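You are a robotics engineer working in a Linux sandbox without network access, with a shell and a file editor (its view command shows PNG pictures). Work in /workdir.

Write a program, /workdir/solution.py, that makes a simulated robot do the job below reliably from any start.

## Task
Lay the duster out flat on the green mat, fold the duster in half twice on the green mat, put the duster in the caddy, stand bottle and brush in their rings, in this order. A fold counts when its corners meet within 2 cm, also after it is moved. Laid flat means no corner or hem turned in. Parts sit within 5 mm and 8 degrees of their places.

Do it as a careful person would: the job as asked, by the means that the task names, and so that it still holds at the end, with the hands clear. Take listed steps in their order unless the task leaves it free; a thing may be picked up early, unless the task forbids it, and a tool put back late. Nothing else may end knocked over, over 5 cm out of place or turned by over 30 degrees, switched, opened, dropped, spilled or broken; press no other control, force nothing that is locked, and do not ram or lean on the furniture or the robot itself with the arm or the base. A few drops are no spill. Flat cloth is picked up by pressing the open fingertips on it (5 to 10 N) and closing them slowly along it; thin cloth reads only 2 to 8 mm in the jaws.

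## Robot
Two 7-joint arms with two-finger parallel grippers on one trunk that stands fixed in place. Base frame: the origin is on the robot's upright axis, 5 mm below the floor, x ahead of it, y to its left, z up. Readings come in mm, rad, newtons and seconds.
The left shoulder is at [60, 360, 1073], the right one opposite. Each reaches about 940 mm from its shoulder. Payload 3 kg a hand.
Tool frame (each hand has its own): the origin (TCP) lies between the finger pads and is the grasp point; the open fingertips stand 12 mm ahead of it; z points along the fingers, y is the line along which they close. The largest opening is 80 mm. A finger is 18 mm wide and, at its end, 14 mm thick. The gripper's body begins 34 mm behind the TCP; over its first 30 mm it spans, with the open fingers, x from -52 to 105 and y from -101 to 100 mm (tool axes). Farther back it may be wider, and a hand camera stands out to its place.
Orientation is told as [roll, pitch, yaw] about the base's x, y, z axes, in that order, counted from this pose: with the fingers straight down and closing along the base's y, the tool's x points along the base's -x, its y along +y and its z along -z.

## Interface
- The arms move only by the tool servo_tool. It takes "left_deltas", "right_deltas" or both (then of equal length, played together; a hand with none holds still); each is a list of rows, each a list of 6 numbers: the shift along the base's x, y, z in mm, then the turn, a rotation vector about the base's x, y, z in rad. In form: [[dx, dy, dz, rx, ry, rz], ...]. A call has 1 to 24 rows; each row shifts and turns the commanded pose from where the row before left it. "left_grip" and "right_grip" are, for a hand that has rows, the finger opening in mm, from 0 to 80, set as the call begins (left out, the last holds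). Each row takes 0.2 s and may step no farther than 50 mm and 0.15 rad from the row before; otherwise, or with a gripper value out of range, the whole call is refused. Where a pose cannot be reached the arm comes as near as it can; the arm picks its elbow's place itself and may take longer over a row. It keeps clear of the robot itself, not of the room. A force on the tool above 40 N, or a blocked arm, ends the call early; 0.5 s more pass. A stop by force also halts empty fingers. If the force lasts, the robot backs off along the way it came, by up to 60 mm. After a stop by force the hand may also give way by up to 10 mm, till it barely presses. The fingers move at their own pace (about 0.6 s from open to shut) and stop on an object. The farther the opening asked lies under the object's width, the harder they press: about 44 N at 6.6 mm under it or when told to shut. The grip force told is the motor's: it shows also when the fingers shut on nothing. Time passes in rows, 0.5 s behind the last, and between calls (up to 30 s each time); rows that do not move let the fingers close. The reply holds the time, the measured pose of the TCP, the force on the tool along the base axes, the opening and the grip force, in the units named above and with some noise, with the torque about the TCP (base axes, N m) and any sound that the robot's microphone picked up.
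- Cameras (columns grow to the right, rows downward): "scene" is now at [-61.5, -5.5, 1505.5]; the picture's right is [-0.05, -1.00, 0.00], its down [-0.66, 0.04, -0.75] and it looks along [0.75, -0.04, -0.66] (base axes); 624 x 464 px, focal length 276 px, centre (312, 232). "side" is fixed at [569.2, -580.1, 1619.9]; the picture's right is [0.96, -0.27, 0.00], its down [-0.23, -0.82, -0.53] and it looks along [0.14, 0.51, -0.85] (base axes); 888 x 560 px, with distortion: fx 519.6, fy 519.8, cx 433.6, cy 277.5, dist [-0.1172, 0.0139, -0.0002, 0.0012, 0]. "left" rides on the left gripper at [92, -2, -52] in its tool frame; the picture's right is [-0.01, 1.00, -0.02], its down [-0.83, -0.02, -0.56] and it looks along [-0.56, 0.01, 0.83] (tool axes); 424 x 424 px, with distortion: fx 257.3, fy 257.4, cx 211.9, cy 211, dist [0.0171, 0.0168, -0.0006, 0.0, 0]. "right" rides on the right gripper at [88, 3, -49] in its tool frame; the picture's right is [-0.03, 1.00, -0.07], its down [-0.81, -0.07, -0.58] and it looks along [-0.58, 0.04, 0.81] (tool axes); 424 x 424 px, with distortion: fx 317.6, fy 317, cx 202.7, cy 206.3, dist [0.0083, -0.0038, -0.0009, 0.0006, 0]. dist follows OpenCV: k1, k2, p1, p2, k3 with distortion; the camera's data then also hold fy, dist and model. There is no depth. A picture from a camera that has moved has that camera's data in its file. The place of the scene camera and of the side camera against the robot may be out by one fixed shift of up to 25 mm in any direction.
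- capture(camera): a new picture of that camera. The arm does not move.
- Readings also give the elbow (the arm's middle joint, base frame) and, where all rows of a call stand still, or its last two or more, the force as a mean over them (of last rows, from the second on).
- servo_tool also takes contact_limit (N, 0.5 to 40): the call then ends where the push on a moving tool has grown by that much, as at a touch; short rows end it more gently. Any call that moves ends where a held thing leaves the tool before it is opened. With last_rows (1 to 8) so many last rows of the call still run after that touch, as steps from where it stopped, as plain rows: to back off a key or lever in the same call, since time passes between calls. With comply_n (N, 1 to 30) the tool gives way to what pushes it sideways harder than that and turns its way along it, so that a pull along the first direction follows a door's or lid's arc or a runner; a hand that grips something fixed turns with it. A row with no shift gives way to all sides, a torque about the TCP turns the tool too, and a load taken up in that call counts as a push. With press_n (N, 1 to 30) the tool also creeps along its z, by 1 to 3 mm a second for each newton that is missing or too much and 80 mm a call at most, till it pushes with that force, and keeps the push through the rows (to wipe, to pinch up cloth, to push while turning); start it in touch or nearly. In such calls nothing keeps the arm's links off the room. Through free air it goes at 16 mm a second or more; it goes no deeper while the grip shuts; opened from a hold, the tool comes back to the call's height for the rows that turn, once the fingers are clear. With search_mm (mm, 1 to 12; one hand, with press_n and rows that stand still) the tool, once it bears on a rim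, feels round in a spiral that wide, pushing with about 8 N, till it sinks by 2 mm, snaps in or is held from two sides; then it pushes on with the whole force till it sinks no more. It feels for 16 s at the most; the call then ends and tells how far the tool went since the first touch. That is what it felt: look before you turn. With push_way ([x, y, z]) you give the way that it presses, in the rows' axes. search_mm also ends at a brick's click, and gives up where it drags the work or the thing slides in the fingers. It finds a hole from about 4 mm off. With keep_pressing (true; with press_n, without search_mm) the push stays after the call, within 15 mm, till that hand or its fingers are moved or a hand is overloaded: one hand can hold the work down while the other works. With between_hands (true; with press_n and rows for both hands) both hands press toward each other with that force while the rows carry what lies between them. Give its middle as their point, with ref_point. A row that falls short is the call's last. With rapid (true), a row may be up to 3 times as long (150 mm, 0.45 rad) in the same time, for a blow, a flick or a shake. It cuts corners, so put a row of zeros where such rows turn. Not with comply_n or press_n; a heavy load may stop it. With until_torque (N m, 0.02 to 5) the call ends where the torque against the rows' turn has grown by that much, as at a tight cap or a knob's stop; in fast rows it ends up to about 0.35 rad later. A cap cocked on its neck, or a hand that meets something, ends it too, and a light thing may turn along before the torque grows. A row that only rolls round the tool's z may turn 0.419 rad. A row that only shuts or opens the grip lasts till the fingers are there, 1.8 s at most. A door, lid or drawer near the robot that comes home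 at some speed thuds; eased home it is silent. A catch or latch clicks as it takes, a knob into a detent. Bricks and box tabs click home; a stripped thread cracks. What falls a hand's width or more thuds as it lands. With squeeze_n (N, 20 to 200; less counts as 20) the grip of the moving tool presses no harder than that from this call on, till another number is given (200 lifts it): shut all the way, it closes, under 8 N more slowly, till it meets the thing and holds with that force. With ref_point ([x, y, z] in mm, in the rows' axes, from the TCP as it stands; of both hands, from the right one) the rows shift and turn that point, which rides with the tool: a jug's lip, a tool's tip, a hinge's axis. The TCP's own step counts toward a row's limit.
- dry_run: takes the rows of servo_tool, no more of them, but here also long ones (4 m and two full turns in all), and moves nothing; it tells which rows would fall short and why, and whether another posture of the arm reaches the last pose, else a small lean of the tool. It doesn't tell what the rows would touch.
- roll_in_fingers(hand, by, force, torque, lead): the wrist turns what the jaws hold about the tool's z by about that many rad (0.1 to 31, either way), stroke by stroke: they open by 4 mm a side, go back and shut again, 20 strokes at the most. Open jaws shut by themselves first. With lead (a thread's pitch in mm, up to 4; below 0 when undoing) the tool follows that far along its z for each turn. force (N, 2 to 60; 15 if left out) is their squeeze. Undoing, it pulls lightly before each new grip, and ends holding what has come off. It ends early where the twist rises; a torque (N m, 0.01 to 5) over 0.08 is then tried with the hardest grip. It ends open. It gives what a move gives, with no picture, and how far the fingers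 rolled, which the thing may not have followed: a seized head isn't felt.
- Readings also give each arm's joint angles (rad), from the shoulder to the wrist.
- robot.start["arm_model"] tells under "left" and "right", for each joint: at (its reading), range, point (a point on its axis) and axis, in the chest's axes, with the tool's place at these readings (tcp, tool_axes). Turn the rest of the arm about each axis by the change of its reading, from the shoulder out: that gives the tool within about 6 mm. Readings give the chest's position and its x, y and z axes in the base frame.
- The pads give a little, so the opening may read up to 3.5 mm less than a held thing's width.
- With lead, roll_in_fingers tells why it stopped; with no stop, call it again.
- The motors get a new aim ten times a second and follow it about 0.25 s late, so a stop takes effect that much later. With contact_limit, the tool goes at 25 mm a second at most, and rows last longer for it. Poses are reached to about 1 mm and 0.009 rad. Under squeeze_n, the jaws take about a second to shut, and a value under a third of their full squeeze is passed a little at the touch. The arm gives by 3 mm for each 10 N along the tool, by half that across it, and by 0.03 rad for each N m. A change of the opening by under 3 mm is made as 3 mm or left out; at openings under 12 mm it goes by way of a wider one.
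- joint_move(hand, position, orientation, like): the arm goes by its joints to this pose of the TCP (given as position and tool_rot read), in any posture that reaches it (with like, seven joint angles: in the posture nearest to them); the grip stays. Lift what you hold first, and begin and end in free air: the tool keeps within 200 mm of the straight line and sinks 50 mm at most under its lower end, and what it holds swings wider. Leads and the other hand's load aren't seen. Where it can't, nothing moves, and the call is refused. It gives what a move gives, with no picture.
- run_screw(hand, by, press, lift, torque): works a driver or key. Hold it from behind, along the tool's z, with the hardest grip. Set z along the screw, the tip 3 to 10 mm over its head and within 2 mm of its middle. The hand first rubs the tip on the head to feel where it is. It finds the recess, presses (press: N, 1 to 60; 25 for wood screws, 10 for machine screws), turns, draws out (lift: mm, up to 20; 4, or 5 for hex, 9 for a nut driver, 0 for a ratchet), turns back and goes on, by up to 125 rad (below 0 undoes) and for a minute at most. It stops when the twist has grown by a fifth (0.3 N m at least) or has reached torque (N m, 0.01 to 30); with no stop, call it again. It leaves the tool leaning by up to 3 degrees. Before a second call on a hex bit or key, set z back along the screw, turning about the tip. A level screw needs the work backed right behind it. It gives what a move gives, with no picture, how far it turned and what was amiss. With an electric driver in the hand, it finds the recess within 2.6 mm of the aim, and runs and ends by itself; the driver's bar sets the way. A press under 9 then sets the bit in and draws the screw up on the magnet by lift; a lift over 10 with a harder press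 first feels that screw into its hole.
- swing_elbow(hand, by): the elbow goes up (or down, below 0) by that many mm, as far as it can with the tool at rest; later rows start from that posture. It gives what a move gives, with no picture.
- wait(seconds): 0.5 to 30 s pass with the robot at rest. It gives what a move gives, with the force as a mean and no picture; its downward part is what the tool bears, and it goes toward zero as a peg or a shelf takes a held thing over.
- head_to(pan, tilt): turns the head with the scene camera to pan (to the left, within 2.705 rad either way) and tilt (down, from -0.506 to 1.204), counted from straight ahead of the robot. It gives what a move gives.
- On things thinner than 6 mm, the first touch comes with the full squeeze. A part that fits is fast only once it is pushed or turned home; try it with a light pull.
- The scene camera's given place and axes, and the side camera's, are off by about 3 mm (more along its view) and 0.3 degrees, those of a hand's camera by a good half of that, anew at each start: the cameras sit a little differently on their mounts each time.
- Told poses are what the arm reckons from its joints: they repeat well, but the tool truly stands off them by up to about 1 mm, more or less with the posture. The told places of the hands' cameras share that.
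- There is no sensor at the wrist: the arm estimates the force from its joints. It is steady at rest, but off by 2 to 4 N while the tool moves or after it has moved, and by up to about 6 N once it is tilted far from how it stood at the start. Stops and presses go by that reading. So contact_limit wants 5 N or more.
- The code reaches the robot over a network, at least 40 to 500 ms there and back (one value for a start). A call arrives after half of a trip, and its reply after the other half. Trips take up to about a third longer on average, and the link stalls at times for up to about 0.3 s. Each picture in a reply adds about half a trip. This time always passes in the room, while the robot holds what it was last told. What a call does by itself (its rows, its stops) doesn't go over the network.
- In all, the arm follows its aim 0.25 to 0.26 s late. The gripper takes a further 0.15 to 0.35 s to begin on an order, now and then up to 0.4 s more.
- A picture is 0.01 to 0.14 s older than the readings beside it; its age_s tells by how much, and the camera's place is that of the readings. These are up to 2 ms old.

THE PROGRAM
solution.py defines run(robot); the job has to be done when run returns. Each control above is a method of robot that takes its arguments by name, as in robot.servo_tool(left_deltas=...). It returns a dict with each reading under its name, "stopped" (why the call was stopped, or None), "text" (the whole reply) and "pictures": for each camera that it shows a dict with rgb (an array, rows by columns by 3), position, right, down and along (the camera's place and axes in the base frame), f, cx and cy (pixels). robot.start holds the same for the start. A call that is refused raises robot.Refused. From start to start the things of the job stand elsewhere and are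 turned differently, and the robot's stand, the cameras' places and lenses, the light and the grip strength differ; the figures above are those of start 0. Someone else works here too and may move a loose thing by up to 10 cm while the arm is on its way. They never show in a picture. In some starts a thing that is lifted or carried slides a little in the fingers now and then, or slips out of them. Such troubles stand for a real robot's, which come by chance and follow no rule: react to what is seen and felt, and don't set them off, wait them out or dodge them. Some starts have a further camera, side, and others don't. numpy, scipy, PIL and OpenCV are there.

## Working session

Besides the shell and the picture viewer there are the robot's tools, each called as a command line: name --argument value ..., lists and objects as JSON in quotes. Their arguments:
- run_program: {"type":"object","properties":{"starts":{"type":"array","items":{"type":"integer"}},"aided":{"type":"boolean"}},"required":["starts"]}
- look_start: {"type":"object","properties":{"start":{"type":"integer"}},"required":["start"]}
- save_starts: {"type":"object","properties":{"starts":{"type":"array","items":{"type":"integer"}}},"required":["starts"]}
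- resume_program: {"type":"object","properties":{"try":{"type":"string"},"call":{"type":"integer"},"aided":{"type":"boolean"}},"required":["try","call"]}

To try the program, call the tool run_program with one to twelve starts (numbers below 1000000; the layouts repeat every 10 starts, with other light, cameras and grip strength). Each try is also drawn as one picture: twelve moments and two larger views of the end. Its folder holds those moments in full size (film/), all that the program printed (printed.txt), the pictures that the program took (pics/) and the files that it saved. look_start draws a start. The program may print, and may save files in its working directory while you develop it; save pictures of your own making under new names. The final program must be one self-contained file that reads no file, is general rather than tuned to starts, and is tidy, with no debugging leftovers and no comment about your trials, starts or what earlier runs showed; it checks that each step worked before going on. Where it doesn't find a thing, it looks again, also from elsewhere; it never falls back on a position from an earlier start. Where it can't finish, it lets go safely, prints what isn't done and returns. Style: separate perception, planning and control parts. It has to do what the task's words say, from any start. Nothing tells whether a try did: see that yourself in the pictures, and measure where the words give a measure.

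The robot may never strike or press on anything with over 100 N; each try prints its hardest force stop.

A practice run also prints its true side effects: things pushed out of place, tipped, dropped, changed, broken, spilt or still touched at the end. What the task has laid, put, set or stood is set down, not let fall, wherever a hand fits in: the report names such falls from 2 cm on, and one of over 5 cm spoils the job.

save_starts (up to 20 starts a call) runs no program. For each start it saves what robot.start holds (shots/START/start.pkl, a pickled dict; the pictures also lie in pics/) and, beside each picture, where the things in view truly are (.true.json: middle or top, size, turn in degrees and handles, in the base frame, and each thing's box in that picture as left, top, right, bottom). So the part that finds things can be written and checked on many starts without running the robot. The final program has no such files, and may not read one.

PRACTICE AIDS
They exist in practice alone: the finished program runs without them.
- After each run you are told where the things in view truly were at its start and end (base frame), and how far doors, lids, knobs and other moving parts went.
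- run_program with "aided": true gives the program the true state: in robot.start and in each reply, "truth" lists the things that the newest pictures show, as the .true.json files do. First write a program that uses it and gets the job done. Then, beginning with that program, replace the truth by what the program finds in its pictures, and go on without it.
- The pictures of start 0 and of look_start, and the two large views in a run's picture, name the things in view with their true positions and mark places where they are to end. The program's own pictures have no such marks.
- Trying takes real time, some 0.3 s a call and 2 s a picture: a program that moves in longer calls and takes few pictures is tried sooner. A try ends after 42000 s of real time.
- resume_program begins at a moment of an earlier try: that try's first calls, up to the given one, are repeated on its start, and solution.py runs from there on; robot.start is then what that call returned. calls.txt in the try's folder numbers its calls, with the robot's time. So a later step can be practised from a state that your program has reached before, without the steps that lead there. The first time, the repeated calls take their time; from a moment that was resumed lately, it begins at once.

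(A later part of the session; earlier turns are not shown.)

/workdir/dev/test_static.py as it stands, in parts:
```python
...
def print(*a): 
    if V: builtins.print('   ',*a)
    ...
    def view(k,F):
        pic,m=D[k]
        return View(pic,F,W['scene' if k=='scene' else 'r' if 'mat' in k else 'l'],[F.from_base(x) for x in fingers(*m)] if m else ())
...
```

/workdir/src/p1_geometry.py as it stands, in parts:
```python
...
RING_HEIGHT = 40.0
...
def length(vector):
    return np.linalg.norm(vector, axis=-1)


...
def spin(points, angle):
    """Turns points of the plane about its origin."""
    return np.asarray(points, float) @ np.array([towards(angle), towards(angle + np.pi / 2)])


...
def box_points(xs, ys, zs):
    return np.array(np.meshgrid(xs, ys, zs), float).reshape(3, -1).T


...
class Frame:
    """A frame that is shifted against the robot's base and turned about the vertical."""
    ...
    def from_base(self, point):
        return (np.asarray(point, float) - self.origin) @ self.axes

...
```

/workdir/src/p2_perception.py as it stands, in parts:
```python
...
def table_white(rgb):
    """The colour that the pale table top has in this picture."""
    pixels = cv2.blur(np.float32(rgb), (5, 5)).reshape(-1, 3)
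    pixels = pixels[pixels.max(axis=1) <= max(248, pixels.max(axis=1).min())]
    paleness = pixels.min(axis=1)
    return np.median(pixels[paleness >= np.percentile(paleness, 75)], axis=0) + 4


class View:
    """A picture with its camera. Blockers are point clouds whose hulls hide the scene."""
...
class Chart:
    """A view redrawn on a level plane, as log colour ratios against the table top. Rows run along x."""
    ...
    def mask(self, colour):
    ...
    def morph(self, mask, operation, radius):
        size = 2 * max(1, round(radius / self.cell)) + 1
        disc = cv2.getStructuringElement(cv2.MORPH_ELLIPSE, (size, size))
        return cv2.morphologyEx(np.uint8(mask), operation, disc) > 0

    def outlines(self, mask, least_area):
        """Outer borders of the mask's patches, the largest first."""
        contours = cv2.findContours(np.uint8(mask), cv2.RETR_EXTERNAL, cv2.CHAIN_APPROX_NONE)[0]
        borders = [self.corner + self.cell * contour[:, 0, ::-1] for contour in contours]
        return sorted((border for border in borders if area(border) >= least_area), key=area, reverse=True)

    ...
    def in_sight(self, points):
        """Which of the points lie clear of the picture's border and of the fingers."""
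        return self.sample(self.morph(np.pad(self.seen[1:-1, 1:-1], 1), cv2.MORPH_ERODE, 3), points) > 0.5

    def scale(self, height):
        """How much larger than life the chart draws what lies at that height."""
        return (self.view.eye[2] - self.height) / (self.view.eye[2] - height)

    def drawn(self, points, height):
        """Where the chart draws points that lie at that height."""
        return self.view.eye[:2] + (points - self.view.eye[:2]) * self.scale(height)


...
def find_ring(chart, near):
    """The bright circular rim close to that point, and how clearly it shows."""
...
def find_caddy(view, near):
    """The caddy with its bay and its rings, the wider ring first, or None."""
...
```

```bash
cd /workdir && for f in e10 e11 e12 e13; do echo "=== $f"; cat dev/$f.py; done; cat dev/mont.py dev/m2.py dev/show.py
```

```text
=== e10
def run(robot):
    g = Rig(robot)
    g.look("scene")
    M, a, zt = mat_frame(g)
    c = np.array(g.truth["duster"]["centre"]); c[2] = zt
    u = unit(M(1, 0) - M(0, 0)); v = np.cross(UP, u)
    bay = g.truth["caddy_top"]; b = np.array(bay["top"]); ab = np.radians(bay["yaw"] + 90)
    ub = rot_about(UP, ab) @ [1, 0, 0]; vb = np.cross(UP, ub)
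    h = "left"; obs = "right"; cam = 1; side = -15
    travel(g, {obs: cam_pose(g, obs, c + [0, -300, 130], c + [0, 0, 60], 1.5)})
    jmove(g, h, [480, 100, 1000], tool_rot(-1.5), Arm.REST); g.state(h)
    p = c - 48 * u + 22 * UP + side * v
    R = side_rot(a, 0.85, cam)
    g.move(h, p - 70 * u + 100 * UP, side_rot(a, 0.4, cam), grip=80)
    g.move(h, p - 70 * u, R)
    g.move(h, p, step=15); g.look(obs)
    g.still(h, 2, grip=0); brief(g, [h], "shut"); g.look(obs)
    g.path({h: [(p + 60 * UP + 25 * u, R), (p + 120 * UP + 70 * u, R), (p + 170 * UP + 90 * u, side_rot(a, 0.6, cam))]}, step=20); g.look(obs)
    q = b + side * vb
    g.move(h, q + 190 * UP + 55 * ub, side_rot(ab, 0.6, cam), step=25); g.state(h)
    travel(g, {obs: cam_pose(g, obs, b + [0, -300, 230], b + 50 * UP, 1.5)}); g.look(obs)
    g.move(h, q + 135 * UP + 55 * ub, side_rot(ab, 0.6, cam), step=15); g.look(obs)
    g.path({h: [(q + z * UP + x * ub, side_rot(ab, f, cam)) for x, z, f in ((15, 122, 0.7), (-15, 100, 0.75))]}, step=10); g.look(obs)
    g.path({h: [(q + z * UP + x * ub, side_rot(ab, f, cam)) for x, z, f in ((-35, 75, 0.75), (-42, 50, 0.75))]}, step=10); g.look(obs); g.state(h)
    g.still(h, 3, grip=44); g.look(obs)
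    g.move(h, g.pose[h][0] - 45 * g.pose[h][1][:, 2], step=10)
    g.move(h, g.pose[h][0] + 100 * UP); g.look(obs)
    print(gaps(g))
=== e11
def press_slide(g, h, p, y0, ways, zt, top=50):
    travel(g, {h: (p + 80 * UP, reach_rot(h, p, y0))}, **{h + "_grip": 80})
    g.move(h, p + top * UP); g.move(h, p + 10 * UP, step=4, contact_limit=5)
    g.still(h, 2, press_n=5); brief(g, [h], "pressed")
    z = g.pose[h][0][2] - zt
    g.path({h: [(q + z * UP, reach_rot(h, q, y)) for q, y in ways]}, step=8, turn=0.1, press_n=5)
    g.move(h, g.pose[h][0] + 80 * UP)

def run(robot):
    g = Rig(robot)
    g.look("scene")
    M, a, zt = mat_frame(g)
    C = g.corners(); c = np.array(g.truth["duster"]["centre"]); c[2] = zt
    u = unit(M(1, 0) - M(0, 0)); v = np.cross(UP, u)
    o = np.argsort(C[:, 1]); A = C[o[2:]].mean(0); B = C[o[:2]].mean(0)
    th = ang(A - B) - np.pi / 2
    h = "right"; obs = "left"
    q = M(-204 - 35 + 150, -60)
    press_slide(g, h, c, th - 0.0, [(q + 30 * u, a + np.pi / 2 + 0.05), (q, a + np.pi / 2 + 0.05)], zt, top=40)
    survey(g, q, zt, "turned", H=350)
=== e12
def run(robot):
    g = Rig(robot)
    g.look("scene")
    M, a, zt = mat_frame(g)
    th = 0.05; u = rot_about(UP, th) @ [1, 0, 0]; v = np.cross(UP, u)
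    E = np.array([559.5, -146.5, zt]) + 10 * v
    h = "right"; obs = "left"; beta = -0.3; cam = -1
    travel(g, {obs: cam_pose(g, obs, E + 60 * u + 270 * v + 170 * UP, E + 80 * u + 50 * UP, -1.5)})
    def go(*pts, **kw): g.path({h: [(E + x * u + z * UP, clamp_rot(th, ps, beta, cam)) for x, z, ps in pts]}, **kw)
    travel(g, {h: (E - 40 * u + 150 * UP, clamp_rot(th, 1.57, beta, cam))}, right_grip=80)
    ps = 0.55; gx, gz = -20 * np.cos(ps) + 6 * np.sin(ps), 20 * np.sin(ps) + 6 * np.cos(ps)
    go((-90, 80, 0.9), (-90, gz, ps)); go((gx, gz, ps), step=15); g.state(h); g.look(obs)
    g.still(h, 2, grip=0); brief(g, [h], "shut"); g.look(obs)
    go((-70, 70, 0.8), (-40, 110, 1.1), step=20); g.look(obs)
    go((20, 135, 1.4), (90, 115, 1.7), step=20); g.look(obs)
    go((135, 75, 1.8), (150, 45, 1.8), step=12); g.state(h); g.look(obs); g.look(h)
    g.still(h, 2, grip=80); g.look(obs)
    go((170, 100, 1.7), step=15); g.look(obs)
    survey(g, E + 100 * u, zt, "fold2", H=300); print(gaps(g))
=== e13
def view(g, h, c, H, back0=0, dy=0):
    c = np.asarray(c, float); b = bearing(h, c)
    for back in range(back0, 500, 10):
        p, R = cam_pose(g, h, c + [-back * np.cos(b), -back * np.sin(b), H], c, b)
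        p = p + [0, dy, 0]
        if stretch(h, p, R) < 700: break
    travel(g, {h: (p, R)}, **{h + "_grip": 80})
    return g.look(h), g.measured(h)
def run(robot):
    g = Rig(robot); D = {}
    travel(g, {"left": ([380, 400, 1100], tool_rot(0)), "right": ([380, -380, 1100], tool_rot(0))})
    D["scene"] = g.look("scene"), None
    M, a, zt = mat_frame(g)
    D["mat"] = view(g, "right", M(-30, 0), 450)
    D["mat2"] = view(g, "right", M(-30, 0), 450, dy=-200)
    travel(g, {"right": ([380, -380, 1100], tool_rot(0))})
    cd = np.array(g.truth["caddy"]["centre"])
    D["caddy"] = view(g, "left", cd, 330)
    D["things"] = view(g, "left", cd + [0, 200, 0], 400)
    for n, k in (("bottle", "shelf cleaner bottle"), ("brush", "round shelf brush")):
        c = np.array(g.truth[k]["centre"]); c[2] = zt + 200
        travel(g, {"left": (c, reach_rot("left", c, bearing("left", c)))})
        D[n] = g.look("left"), g.measured("left")
    D["truth"] = g.truth
    pickle.dump(D, open("data.pkl", "wb"))
import sys,glob,cv2,numpy as np
def mont(files,out,cols=4,w=450,label=True):
    ims=[]
    for f in files:
        im=cv2.imread(f) if isinstance(f,str) else f
        s=w/im.shape[1]
        im=cv2.resize(im,None,fx=s,fy=s,interpolation=cv2.INTER_AREA if s<1 else cv2.INTER_CUBIC)
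        if label and isinstance(f,str): cv2.putText(im,f.split('/')[-1][:-4],(3,14),0,0.5,(0,255,255),1)
        ims.append(im)
    rows=[]
    for i in range(0,len(ims),cols):
        r=ims[i:i+cols]; h=max(x.shape[0] for x in r)
        row=np.zeros((h,w*cols,3),np.uint8)
        for k,x in enumerate(r): row[:x.shape[0],k*w:k*w+min(w,x.shape[1])]=x[:,:w]
        rows.append(row)
    cv2.imwrite(out,np.vstack(rows))
if __name__=='__main__':
    mont(sys.argv[4:],sys.argv[1],int(sys.argv[2]),int(sys.argv[3]))
import sys,glob,cv2
sys.path.insert(0,'/workdir/dev')
from mont import mont
d=sys.argv[1]; nl=int(sys.argv[2]); nr=int(sys.argv[3])
fl=lambda c,n:[cv2.imread(f)[::-1,::-1].copy() for f in sorted(glob.glob(d+f'/pics/*{c}.png'))[-n:]] if n else []
mont(fl('left',nl)+fl('right',nr)+sorted(glob.glob(d+'/v*.png')),'/workdir/tmp/a.png',5,340)
import sys,pickle,cv2
sys.path.insert(0,'/workdir/dev')
from mont import mont
ims=[]
for s in sys.argv[2].split(','):
    D=pickle.load(open(f'/workdir/runs/020_start{s}/data.pkl','rb'))
    for k in sys.argv[1].split(','):
        im=D[k][0]['rgb'][...,::-1]
        ims.append((im if k=='scene' else im[::-1,::-1]).copy())
mont(ims,'/workdir/tmp/a.png',int(sys.argv[3]),int(sys.argv[4]))
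```

View /workdir/start0/pics/000_scene.png

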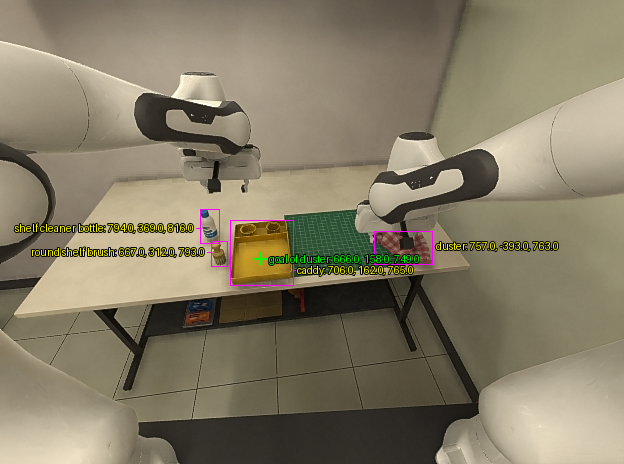

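View /workdir/runs/019_start18/film.png

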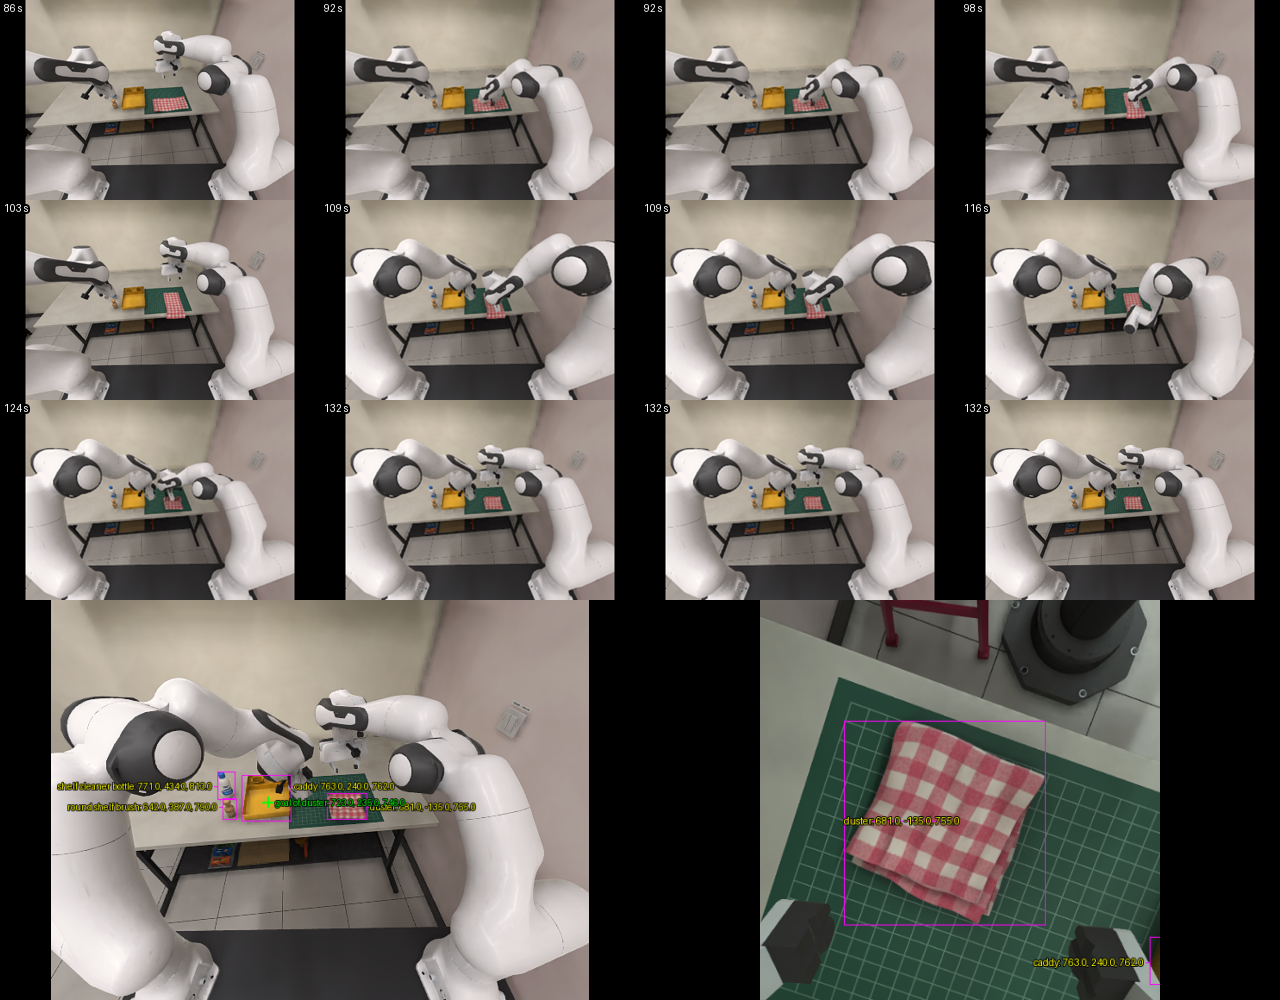

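```bash
cd /workdir && python dev/show.py caddy,things,bottle,brush 30,33,35 4 420 && python - <<'E'
import pickle
D=pickle.load(open('/workdir/runs/020_start30/data.pkl','rb'))
for k,v in D['truth'].items(): print(k,v)
E
```

```text
duster {'name': 'duster', 'centre': [757.0, -393.0, 763.0], 'corners': [[792.0, -290.0, 753.0], [628.0, -355.0, 752.0], [609.0, -460.0, 749.0], [868.0, -434.0, 748.0]], 'top_z': 804.0, 'own_corners': [[747.0, -414.0, 747.0], [868.0, -434.0, 748.0], [732.0, -291.0, 749.0], [609.0, -460.0, 749.0]], 'lies_open': 0.36}
green mat_top {'name': 'green mat', 'top': [772.0, -140.0, 745.0], 'size': [420.0, 360.0], 'yaw': -85.0}
caddy_top {'name': 'caddy', 'top': [666.0, 158.0, 749.0], 'size': [200.0, 200.0], 'yaw': -84.0}
caddy {'name': 'caddy', 'centre': [706.0, 162.0, 765.0], 'size': [210.0, 290.0, 40.0], 'yaw': -84.0, 'tilt': 0, 'foot_top_z': [745.0, 785.0]}
shelf cleaner bottle {'name': 'shelf cleaner bottle', 'centre': [794.0, 369.0, 816.0], 'size': [49.0, 49.0, 142.0], 'yaw': -98.0, 'tilt': 0, 'foot_top_z': [745.0, 887.0]}
round shelf brush {'name': 'round shelf brush', 'centre': [667.0, 312.0, 793.0], 'size': [42.0, 42.0, 96.0], 'yaw': -75.0, 'tilt': 0, 'foot_top_z': [745.0, 841.0]}
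ceiling light switch {'name': 'ceiling light switch', 'centre': [726.0, -751.0, 1148.0], 'handles': [[726.0, -752.0, 1128.0]], 'moves': 'turns', 'axis': [-1.0, -0.08, 0.0], 'pivot': [726.0, -753.0, 1148.0], 'now': 7.0, 'shut_open': [-7.0, 7.0]}
shelf light switch {'name': 'shelf light switch', 'centre': [699.0, -753.0, 1148.0], 'handles': [[699.0, -754.0, 1128.0]], 'moves': 'turns', 'axis': [-1.0, -0.08, 0.0], 'pivot': [699.0, -755.0, 1148.0], 'now': 7.0, 'shut_open': [-7.0, 7.0]}
```

View /workdir/tmp/a.png

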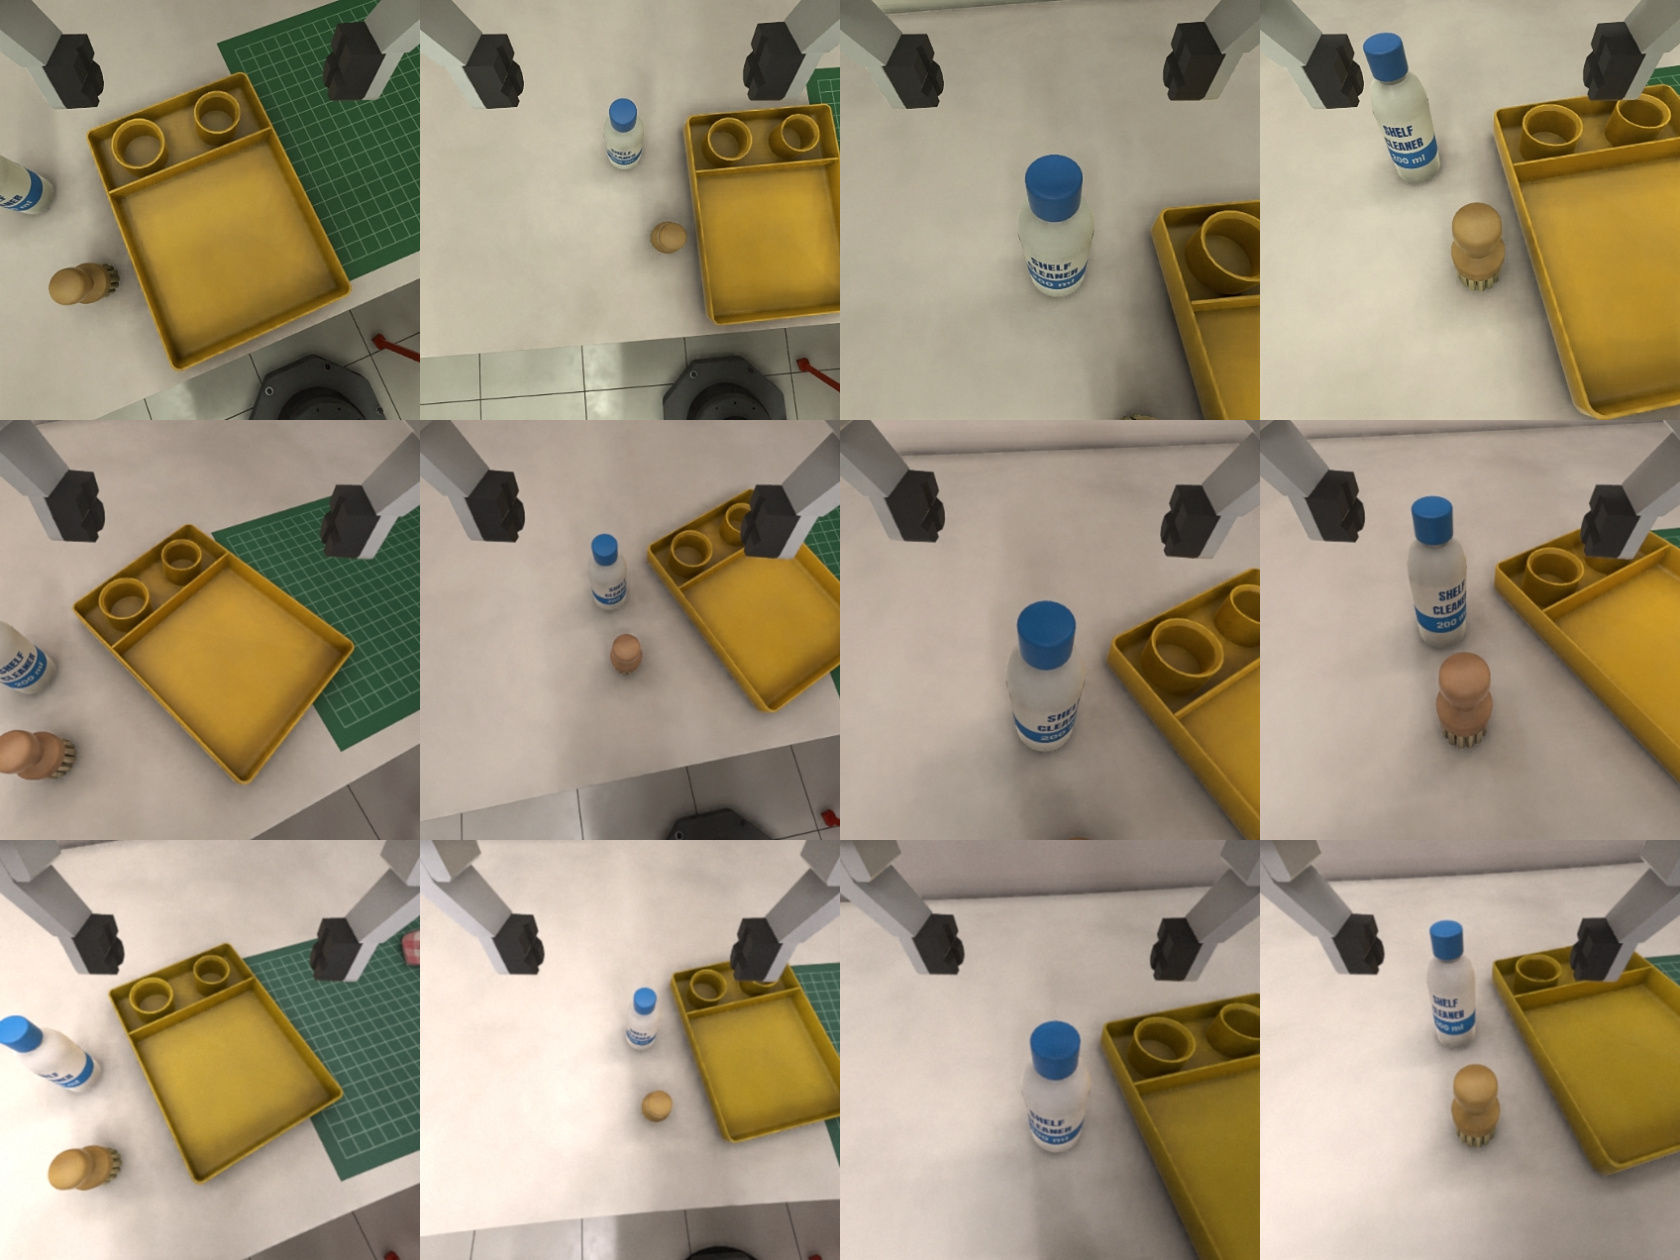

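```bash
cd /workdir && cat > dev/cal1.py <<'E'
import os,sys,glob,pickle,time,builtins; os.chdir('/workdir/tmp')
exec(open('/workdir/src/p1_geometry.py').read()+open('/workdir/src/p2_perception.py').read())
np.set_printoptions(precision=1,suppress=True,linewidth=220,legacy='1.25')
P=builtins.print
def print(*a): pass
def fingers(p,R,w=80):
    return [p+np.vstack([box_points([-13,13],[s*(w/2-3),s*(w/2+19)],[-12,15]),box_points([-13,13],[s*(w/2+5),s*(w/2+50)],[-45])])@R.T for s in (1,-1)]
S=[]
for d in sorted(glob.glob('/workdir/runs/020_*')):
    D=pickle.load(open(d+'/data.pkl','rb')); T=D['truth']; m=T['green mat_top']
    F=Frame(m['top'],np.radians(m['yaw']+90)); W=table_white(D['caddy'][0]['rgb'])
    V={k:View(D[k][0],F,W,[F.from_base(x) for x in fingers(*D[k][1])]) for k in ('caddy','things','bottle','brush')}
    S.append((d[-2:],F,T,V))
# cap
for n,F,T,V in S:
    t=F.from_base(T['shelf cleaner bottle']['centre'])[:2]
    data=[]
    for k in ('things','bottle','brush'):
        ch=Chart(V[k],t,70.,130.,0.7); b=ch.outlines(ch.morph(ch.mask('blue'),cv2.MORPH_OPEN,3),300)
        b=[x for x in b if length(x.mean(0)-t)<20]
        if b: data.append((ch,b[0][ch.in_sight(b[0])]))
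    def mis(g):
        hs=np.linspace(g[2],g[3],24); rs=np.linspace(g[4],g[5],24)
        return np.concatenate([(length(p[:,None]-ch.drawn(g[:2],hs[:,None]))-rs*ch.scale(hs)).min(1) for ch,p in data])
    f=least_squares(mis,[*t,119,142,15,14.5],loss='cauchy')
    P(n,len(data),f.x[:2]-t,f.x[2:],np.abs(f.fun).mean().round(2), 'foot', T['shelf cleaner bottle']['foot_top_z'][0]-F.origin[2], T['caddy']['foot_top_z'][0]-F.origin[2])
for rim in (28,32,35,38):
  for ring in ((34,) if rim==28 else (38,) if rim==32 else (40,) if rim==35 else (44,)):
    CADDY_RIM=rim; RING_HEIGHT=ring; E=[];Rr=[]
    for n,F,T,V in S:
        tc=F.from_base(T['caddy']['centre'])[:2]; ty=np.radians(T['caddy']['yaw']+90)-F.yaw
        cd=find_caddy(V['caddy'],tc); E.append(cd.centre-tc)
        r=[]
        for k in ('caddy','things','brush'):
            ch=Chart(V[k],tc,200.,ring,0.7)
            r.append([spin(find_ring(ch,tc+spin((100,y),ty))[0].centre-tc,-ty) for y in (50,-50)])
        Rr.append(r)
    P('rim',rim,np.mean(E,0),np.std(E,0),'ring',ring,np.median(Rr,0).reshape(3,4).tolist().__repr__()[:0],np.median(Rr,0).reshape(-1),np.std(Rr,0).reshape(-1))
E
python dev/cal1.py
```

```text
10 3 [-0.4 -3. ] [120.8 142.5  12.3  13.4] 0.3 foot 0.0 0.0
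13 3 [-3.7 -0.5] [118.9 141.   11.7  13.4] 0.38 foot 0.0 0.0
30 3 [-0.7 -3. ] [117.3 139.2  12.4  13.5] 0.24 foot 0.0 0.0
31 3 [-1.5  0. ] [117.9 139.6  12.7  13.6] 0.28 foot 0.0 0.0
32 3 [-1.8 -4. ] [117.6 139.5  12.4  13.6] 0.45 foot 0.0 0.0
33 3 [-3.6 -1.4] [117.3 139.3  12.5  13.5] 0.28 foot 0.0 0.0
34 3 [-0.6 -1.8] [122.6 144.5  11.8  13.2] 0.44 foot 0.0 0.0
35 3 [-2.5 -1.5] [121.6 143.8  11.9  13.4] 0.41 foot 0.0 0.0
36 3 [-4.  -2.5] [117.  138.7  12.6  13.5] 0.32 foot 0.0 0.0
37 3 [-1.2  0.8] [118.6 140.5  12.3  13.7] 0.31 foot -1.0 -1.0
38 3 [ 0.4 -1.6] [120.3 140.9  12.1  13.8] 0.54 foot 0.0 0.0
39 3 [-1.9 -2.7] [118.5 140.6  11.3  13.1] 0.61 foot 0.0 0.0Traceback (most recent call last):
  File "/workdir/dev/cal1.py", line 32, in <module>
    cd=find_caddy(V['caddy'],tc); E.append(cd.centre-tc)
                                           ^^^^^^^^^
AttributeError: 'NoneType' object has no attribute 'centre'
```

```bash
cd /workdir && python - <<'E'
s=open('dev/cal1.py').read()
s=s[:s.index('# cap')]+'''
# caddy: joint fit of centre, yaw, rim height, half sizes, foot inset
for n,F,T,V in S:
    tc=F.from_base(T['caddy']['centre'])[:2]; ty=np.radians(T['caddy']['yaw']+90)-F.yaw
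    data=[]
    for k in ('caddy','things','brush','bottle'):
        ch=Chart(V[k],tc,260.,35.); b=ch.outlines(ch.morph(ch.mask('yellow'),cv2.MORPH_CLOSE,2),8000)
        if b: data.append((ch,b[0][ch.in_sight(b[0])][::2]))
    def mis(g):
        out=[]
        for ch,b in data:
            pts,eye=(spin(p-g[:2],-g[2]) for p in (b,ch.view.eye[:2]))
            d=[]
            for t in np.linspace(0,1,5):
                s=ch.scale(g[3]*t); q=np.abs(eye+(pts-eye)/s)-(g[4:6]-(1-t)*g[6]); d.append(q.max(1))
            out.append(np.min(d,0))
        return np.concatenate(out)
    f=least_squares(mis,[*tc,ty,35,145,105,2],loss='cauchy',x_scale=[1,1,.01,1,1,1,1])
    rs=[]
    for y in (50,-50):
        best=[]
        for h in np.arange(30,47,1.):
            c=[find_ring(Chart(V[k],tc+spin((100,y),ty),60.,h,0.7),tc+spin((100,y),ty)) for k in ('caddy','things','brush')]
            cs=np.array([r.centre for r,q in c]); best.append((np.std(cs,0).sum().round(1),h,*spin(cs.mean(0)-f.x[:2],-f.x[2]),c[0][0].radius))
        rs.append(np.array(min(best)))
    P(n,len(data),f.x[:2]-tc,np.degrees(f.x[2]-ty).round(1),f.x[3:],np.median(np.abs(f.fun)).round(2),*rs)
'''
open('dev/cal2.py','w').write(s)
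E
python dev/cal2.py
```

```text
10 4 [-1.4 -3.9] -0.6 [ 35.8 144.  105.    2.5] 0.3 [  1.2  41.  102.7  50.9  29.5] [  0.8  40.  104.1 -50.1  26. ]
13 4 [-4.7 -0.6] -0.3 [ 33.2 145.  106.5   5. ] 0.5 [  0.4  41.  102.7  51.9  29.5] [  6.3  37.  102.4 -48.4  26.5]
30 4 [-1.3 -3.5] -0.4 [ 32.5 144.  104.9   2.7] 0.35 [  0.5  38.  103.1  49.7  29.5] [  0.3  39.  102.  -49.4  25.5]
31 4 [-2.1 -0.6] 0.0 [ 32.8 144.5 105.1   2.8] 0.38 [  0.6  39.  102.   50.4  29.5] [  2.4  31.  105.  -52.8  26.5]
32 4 [-3.8 -5.1] -0.5 [ 33.3 142.8 104.    4. ] 0.5 [  1.   38.  103.8  50.6  29.5] [  1.5  41.  102.3 -48.7  26. ]
33 4 [-3.1 -2.1] -0.1 [ 31.  144.8 104.8   1.4] 0.45 [  0.5  39.  102.4  52.4  29. ] [  5.   44.  100.6 -45.   25.5]
34 4 [ 0.2 -3.5] -0.5 [ 36.7 144.3 104.7   3. ] 0.32 [  0.9  41.  103.9  49.8  29.5] [  2.2  39.  105.9 -52.2  26. ]
35 4 [-2.3 -2.7] -0.1 [ 37.4 144.1 105.5   5. ] 0.47 [  1.4  41.  105.5  49.8  29.5] [  3.   46.  102.4 -47.3  25.5]
36 4 [-5.4 -1.5] -0.4 [ 32.1 144.2 105.2   4.4] 0.42 [  0.6  39.  102.6  50.6  29.5] [  0.7  39.  102.8 -49.8  25.5]
37 4 [-1.3  0.3] -0.3 [ 34.9 144.4 105.2   2.5] 0.43 [  0.3  39.  104.   49.8  30. ] [  1.1  37.  104.1 -51.7  26.5]
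38 4 [-0.5 -2.7] 0.4 [ 36.1 144.6 105.    2.5] 0.47 [  1.5  41.  104.   50.3  29.5] [  1.8  45.  102.3 -46.7  26. ]
39 4 [-1.5 -1.8] -0.4 [ 32.9 143.7 104.2   1.5] 0.49 [  0.8  37.  104.4  50.2  29.5] [  0.6  38.  103.1 -49.   25.5]
```

```bash
cd /workdir && grep -h FOLD1 runs/00[67]*/log.txt; tail -n 3 runs/019_start18/log.txt runs/009_start18/log.txt runs/017_start18/log.txt | cut -c1-260; grep "look" runs/007_start18/log.txt | cut -c1-200; python dev/m2.py runs/019_start18 8 1
```

```text
FOLD1 {'skew': 0.0, 'p0': 0.7, 'p1': -0.35, 'hz': 70.0, 'short': 60.0, 'inset': 10} [[-6.0, -8.0, 8.0], [-33.0, -13.0, 1.0]] 0.51
FOLD1 {'skew': 0.0, 'p0': 0.7, 'p1': -0.35, 'hz': 45.0, 'short': 47.5, 'inset': 10} [[-237.0, 37.0, 5.0], [-216.0, 13.0, 2.0]] 0.67
FOLD1 {'skew': 0.785, 'p0': 0.0, 'p1': -0.35, 'hz': 70.0, 'short': 60.0, 'inset': 10} [[0.0, 12.0, 1.0], [10.0, 50.0, 10.0]] 0.5
FOLD1 {'skew': 0.0, 'p0': 0.7, 'p1': -0.35, 'hz': 45.0, 'short': 47.5, 'inset': 10} [[-30.0, -49.0, 38.0], [-41.0, 29.0, 10.0]] 0.51
FOLD1 {'skew': 0.0, 'p0': 0.7, 'p1': -0.35, 'hz': 70.0, 'short': 60.0, 'inset': 10} [[-23.0, -71.0, 7.0], [-263.0, -19.0, 10.0]] 0.63
FOLD1 {'skew': 0.0, 'p0': 0.7, 'p1': -0.35, 'hz': 45.0, 'short': 47.5, 'inset': 10} [[-14.0, -40.0, 7.0], [-48.0, 54.0, 17.0]] 0.55
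FOLD1 {'skew': 0.0, 'p0': 0.7, 'p1': -0.35, 'hz': 70.0, 'short': 60.0, 'inset': 10} [[12.0, -77.0, 6.0], [-304.0, -0.0, 3.0]] 0.6
FOLD1 {'skew': 0.785, 'p0': 0.0, 'p1': -0.35, 'hz': 45.0, 'short': 44.5, 'inset': 12} [[11.0, 6.0, 0.0], [-16.0, 2.0, 15.0]] 0.48
FOLD1 {'skew': 0.0, 'p0': 0.7, 'p1': -0.35, 'hz': 70.0, 'short': 52.0, 'inset': 12} [[-4.0, 8.0, 4.0], [-18.0, 8.0, 6.0]] 0.48
FOLD1 {'skew': 0.785, 'p0': 0.0, 'p1': -0.35, 'hz': 45.0, 'short': 44.5, 'inset': 12} [[18.0, -2.0, 0.0], [-15.0, -6.0, 12.0]] 0.49
FOLD1 {'skew': 0.785, 'p0': 0.0, 'p1': -0.35, 'hz': 70.0, 'short': 52.0, 'inset': 12} [[19.0, 5.0, 2.0], [-6.0, 3.0, 15.0]] 0.49
FOLD1 {'skew': 0.0, 'p0': 0.7, 'p1': -0.35, 'hz': 45.0, 'short': 44.5, 'inset': 12} [[-26.0, -5.0, 18.0], [-45.0, 8.0, 9.0]] 0.54
FOLD1 {'skew': 0.0, 'p0': 0.7, 'p1': -0.35, 'hz': 70.0, 'short': 52.0, 'inset': 12} [[-26.0, 12.0, 4.0], [-38.0, 18.0, 7.0]] 0.53
==> runs/019_start18/log.txt <==
[    60s] look right : own=[[755, -50, 745], [739, -75, 773], [760, -63, 766], [751, -55, 754]] c=[681.0, -135.0, 755.0] top=774.0 open=0.26 {}
[    62s] look right fold2: own=[[755, -50, 745], [739, -75, 773], [760, -63, 766], [751, -55, 754]] c=[681.0, -135.0, 755.0] top=774.0 open=0.26 {}
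{'10': 41, '20': 25, '21': 25, '30': 11, '31': 30, '32': 17}

==> runs/009_start18/log.txt <==
[    50s] look right fold2: own=[[771, -253, 745], [761, -228, 769], [770, -251, 765], [766, -250, 751]] c=[686.0, -184.0, 755.0] top=777.0 open=0.26 {}
{'10': 36, '20': 20, '21': 25, '30': 8, '31': 29, '32': 15}
[    50s] look left : own=[[771, -253, 745], [761, -228, 769], [770, -251, 765], [766, -250, 751]] c=[686.0, -184.0, 755.0] top=777.0 open=0.26 {}

==> runs/017_start18/log.txt <==
[    99s] look right : own=[[647, 175, 754], [678, 160, 788], [657, 154, 784], [656, 162, 774]] c=[726.0, 232.0, 766.0] top=807.0 open=0.22 {}
[   104s] look right : own=[[646, 174, 749], [671, 160, 771], [651, 158, 763], [649, 167, 752]] c=[725.0, 233.0, 763.0] top=792.0 open=0.24 {}
{'10': 36, '20': 22, '21': 22, '30': 8, '31': 30, '32': 14}
[     2s] look right : own=[[803, -354, 745], [920, -368, 745], [783, -219, 746], [662, -387, 747]] c=[813.0, -329.0, 762.0] top=806.0 open=0.35 {}
[     4s] look right heap: own=[[803, -354, 745], [920, -368, 745], [783, -219, 746], [662, -387, 747]] c=[813.0, -329.0, 762.0] top=806.0 open=0.35 {}
[    31s] look right dragged: own=[[832, -328, 745], [920, -49, 745], [648, 84, 754], [555, -205, 747]] c=[740.0, -124.0, 746.0] top=754.0 open=0.9 {}
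[    51s] look scene : own=[[906, -254, 745], [867, 34, 745], [559, 34, 753], [608, -261, 747]] c=[737.0, -109.0, 746.0] top=755.0 open=0.89 {}
[    55s] look right slid: own=[[906, -254, 745], [867, 34, 745], [559, 34, 753], [608, -261, 747]] c=[737.0, -109.0, 746.0] top=755.0 open=0.89 {}
[    76s] look scene : own=[[770, -254, 745], [717, 48, 745], [418, 23, 786], [467, -275, 781]] c=[593.0, -112.0, 749.0] top=786.0 open=0.9 {}
[    86s] look left : own=[[770, -254, 745], [717, 48, 745], [659, 43, 814], [705, -255, 810]] c=[669.0, -105.0, 755.0] top=814.0 open=0.48 {}
[    87s] look right : own=[[770, -254, 745], [717, 48, 745], [658, 43, 814], [705, -255, 810]] c=[669.0, -105.0, 755.0] top=814.0 open=0.48 {}
[    98s] look right fold1: own=[[771, -253, 745], [717, 51, 745], [736, 58, 747], [765, -250, 760]] c=[674.0, -104.0, 749.0] top=763.0 open=0.49 {}
```

View /workdir/tmp/a.png

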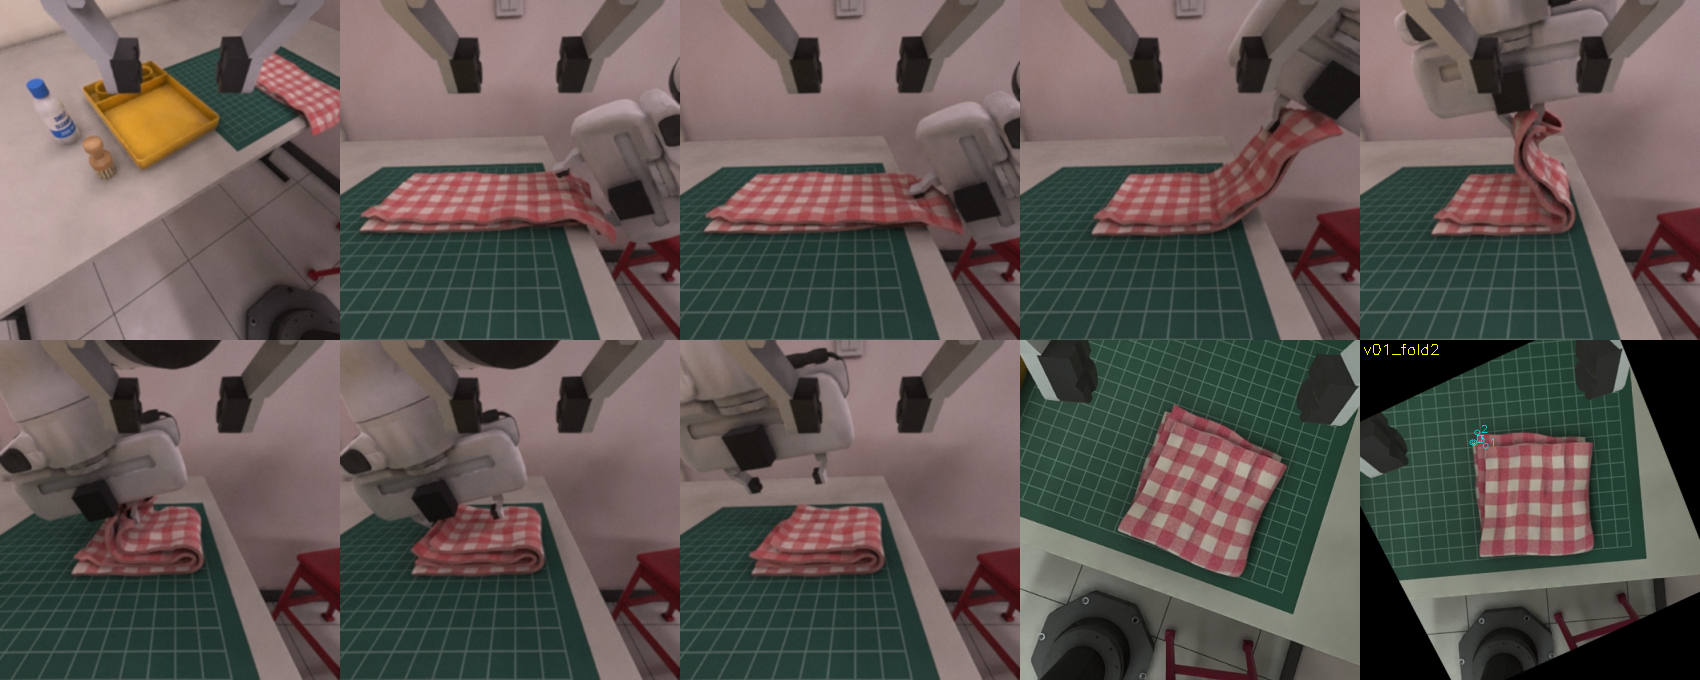

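```bash
cd /workdir && grep -h " q=" runs/01[0-9]*/log.txt | sed -E 's/^\[[^]]*\] +//; s/ cmd=\[[^]]*\]//; s/ F=.* q=/ q=/; s/ stop.*//' | head -30; grep -h "short" runs/0*/log.txt | cut -c1-420 | awk 'NR%9==1' | head -6; python - <<'E'
import pickle,numpy as np
s=pickle.load(open('/workdir/shots/0/start.pkl','rb'))
print(s.keys())
for h in('left','right'): print(h,s['arm_model'][h]['range'])
print({k:v for k,v in s['pictures']['left'].items() if k!='rgb'})
E
head -c 1500 runs/019_start18/calls.txt | tail -c 600
```

```text
left p=[482.5, -121.3, 892.2] rot=[0.213, 0.443, -3.063] q=[-1.81, -0.801, 2.539, 1.45, -2.852, -0.574, 0.794]
left p=[497.1, -137.6, 861.0] rot=[0.22, 0.45, -3.068] q=[-1.852, -0.913, 2.552, 1.335, -2.8, -0.572, 0.775]
left p=[498.1, -138.7, 863.3] rot=[0.22, 0.45, -3.068] q=[-1.854, -0.916, 2.55, 1.326, -2.798, -0.578, 0.775]
left p=[704.4, 232.3, 915.9] rot=[-1.351, 0.005, 1.686] q=[-1.698, -1.121, 1.929, 2.032, -2.745, 0.405, -0.791]
left p=[674.0, 228.0, 797.4] rot=[-0.738, 0.002, 1.695] q=[-2.365, -0.799, 2.571, 1.784, -2.876, -0.003, -1.223]
left p=[480.0, 100.3, 1000.5] rot=[-0.003, 0.0, -1.499] q=[0.368, -0.07, 0.185, 2.346, 0.019, 0.867, -0.962]
left p=[482.8, -201.6, 763.7] rot=[0.855, -0.003, -1.483] q=[1.234, 0.906, -0.244, 1.646, -1.232, 0.63, 0.679]
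left p=[552.0, -195.4, 763.2] rot=[0.854, -0.002, -1.482] q=[1.124, 0.986, -0.248, 1.504, -1.204, 0.581, 0.565]
left p=[611.9, -190.3, 932.8] rot=[1.197, 0.002, -1.485] q=[1.232, 0.796, -0.415, 1.541, -1.403, 0.726, 0.621]
left p=[731.0, 236.0, 935.0] rot=[1.196, 0.005, -1.45] q=[0.845, 0.545, -0.667, 1.96, -2.594, 0.403, 1.503]
left p=[676.4, 229.1, 794.8] rot=[0.747, 0.003, -1.447] q=[0.578, 0.716, -0.414, 1.854, -2.464, 0.086, 1.353]
left p=[479.4, 99.7, 1000.1] rot=[0.0, 0.002, -1.505] q=[0.307, -0.072, 0.248, 2.347, 0.021, 0.866, -0.963]
left p=[780.3, 227.6, 935.6] rot=[0.604, -0.004, -1.449] q=[0.161, 0.548, -0.017, 1.84, -0.71, 0.216, -0.642]
left p=[684.3, 215.7, 795.6] rot=[0.752, -0.002, -1.454] q=[1.079, 1.075, -0.99, 2.105, -0.651, -0.492, -0.044]
right p=[544.8, -137.5, 757.2] rot=[-1.042, 0.157, 1.363] q=[0.538, 0.607, 0.068, 2.288, -2.108, 0.939, 1.121]
right p=[708.4, -128.7, 786.0] rot=[0.236, 0.293, 1.688] q=[0.236, 1.023, 0.241, 1.206, -0.431, 1.283, -1.058]
   short right [ 770.8 -242.5  848.7] [ 770.7 -251.7  845.7] ["left joints allow a turn about the tool's z of: [0.524, -5.76]", "right joints allow a turn about the tool's z of: [6.283, -0.175]"]
   short left [695.5 -50.5 785. ] [704.1 -45.7 791.5] ["left joints allow a turn about the tool's z of: [1.222, -4.712]", "right joints allow a turn about the tool's z of: [2.967, -0.873]"]
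FOLD1 {'skew': 0.785, 'p0': 0.0, 'p1': -0.35, 'hz': 70.0, 'short': 52.0, 'inset': 12} [[19.0, 5.0, 2.0], [-6.0, 3.0, 15.0]] 0.49
   short left [723. 235. 876.] [720.9 237.5 868.2] ["left joints allow a turn about the tool's z of: [1.571, -1.396]"]
   short right [ 519.1 -138.5  852. ] [ 527.5 -138.6  855.7] ["right joints allow a turn about the tool's z of: [1.92, -3.665]"]
dict_keys(['stopped', 'text', 'time_s', 'left_position', 'left_tool_rot', 'left_ft_force', 'left_moment', 'left_gripper_width', 'left_finger_force', 'left_joint angles', 'left_elbow', 'right_position', 'right_tool_rot', 'right_ft_force', 'right_moment', 'right_gripper_width', 'right_finger_force', 'right_joint angles', 'right_elbow', 'chest position', 'chest axes', 'head pan, tilt', 'pictures', 'arm_model'])
left [[-2.86234, 2.86234], [-1.72788, 1.72788], [-2.86234, 2.86234], [0.10472, 3.03687], [-2.86234, 2.86234], [-0.57596, 3.12414], [-3.64774, 2.07694]]
right [[-2.86234, 2.86234], [-1.72788, 1.72788], [-2.86234, 2.86234], [0.10472, 3.03687], [-2.86234, 2.86234], [-0.57596, 3.12414], [-3.64774, 2.07694]]
{'position': array([ 526. ,  206.4, 1141.8]), 'right': array([0.0083, 0.9997, 0.0228]), 'down': array([ 0.8298, -0.0196,  0.5578]), 'along': array([ 0.5581,  0.0144, -0.8297]), 'f': 257.3, 'cx': 211.9, 'cy': 211.0, 'fy': 257.4, 'dist': array([ 0.0171,  0.0168, -0.0006,  0.    ,  0.    ]), 'model': 'radial', 'age_s': 0.092}
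re
46 86.8 s capture
47 88.8 s servo_tool
48 89.8 s servo_tool
49 91.9 s servo_tool
50 93.0 s servo_tool
51 97.7 s servo_tool
52 98.8 s servo_tool
53 98.9 s capture
54 102.3 s servo_tool
55 102.4 s capture
56 102.7 s capture
57 103.0 s capture
58 106.1 s servo_tool
59 109.2 s servo_tool
60 111.6 s servo_tool
61 113.5 s servo_tool
62 113.6 s capture
63 116.3 s servo_tool
64 116.5 s capture
65 118.7 s servo_tool
66 118.8 s capture
67 121.0 s servo_tool
68 121.2 s capture
69 124.0 s servo_tool
70 124.2 s capture
71 124.4 s capture
72 126.2 s servo_tool
73 126.4 s capture
74 127.9 s servo_tool
75 
```

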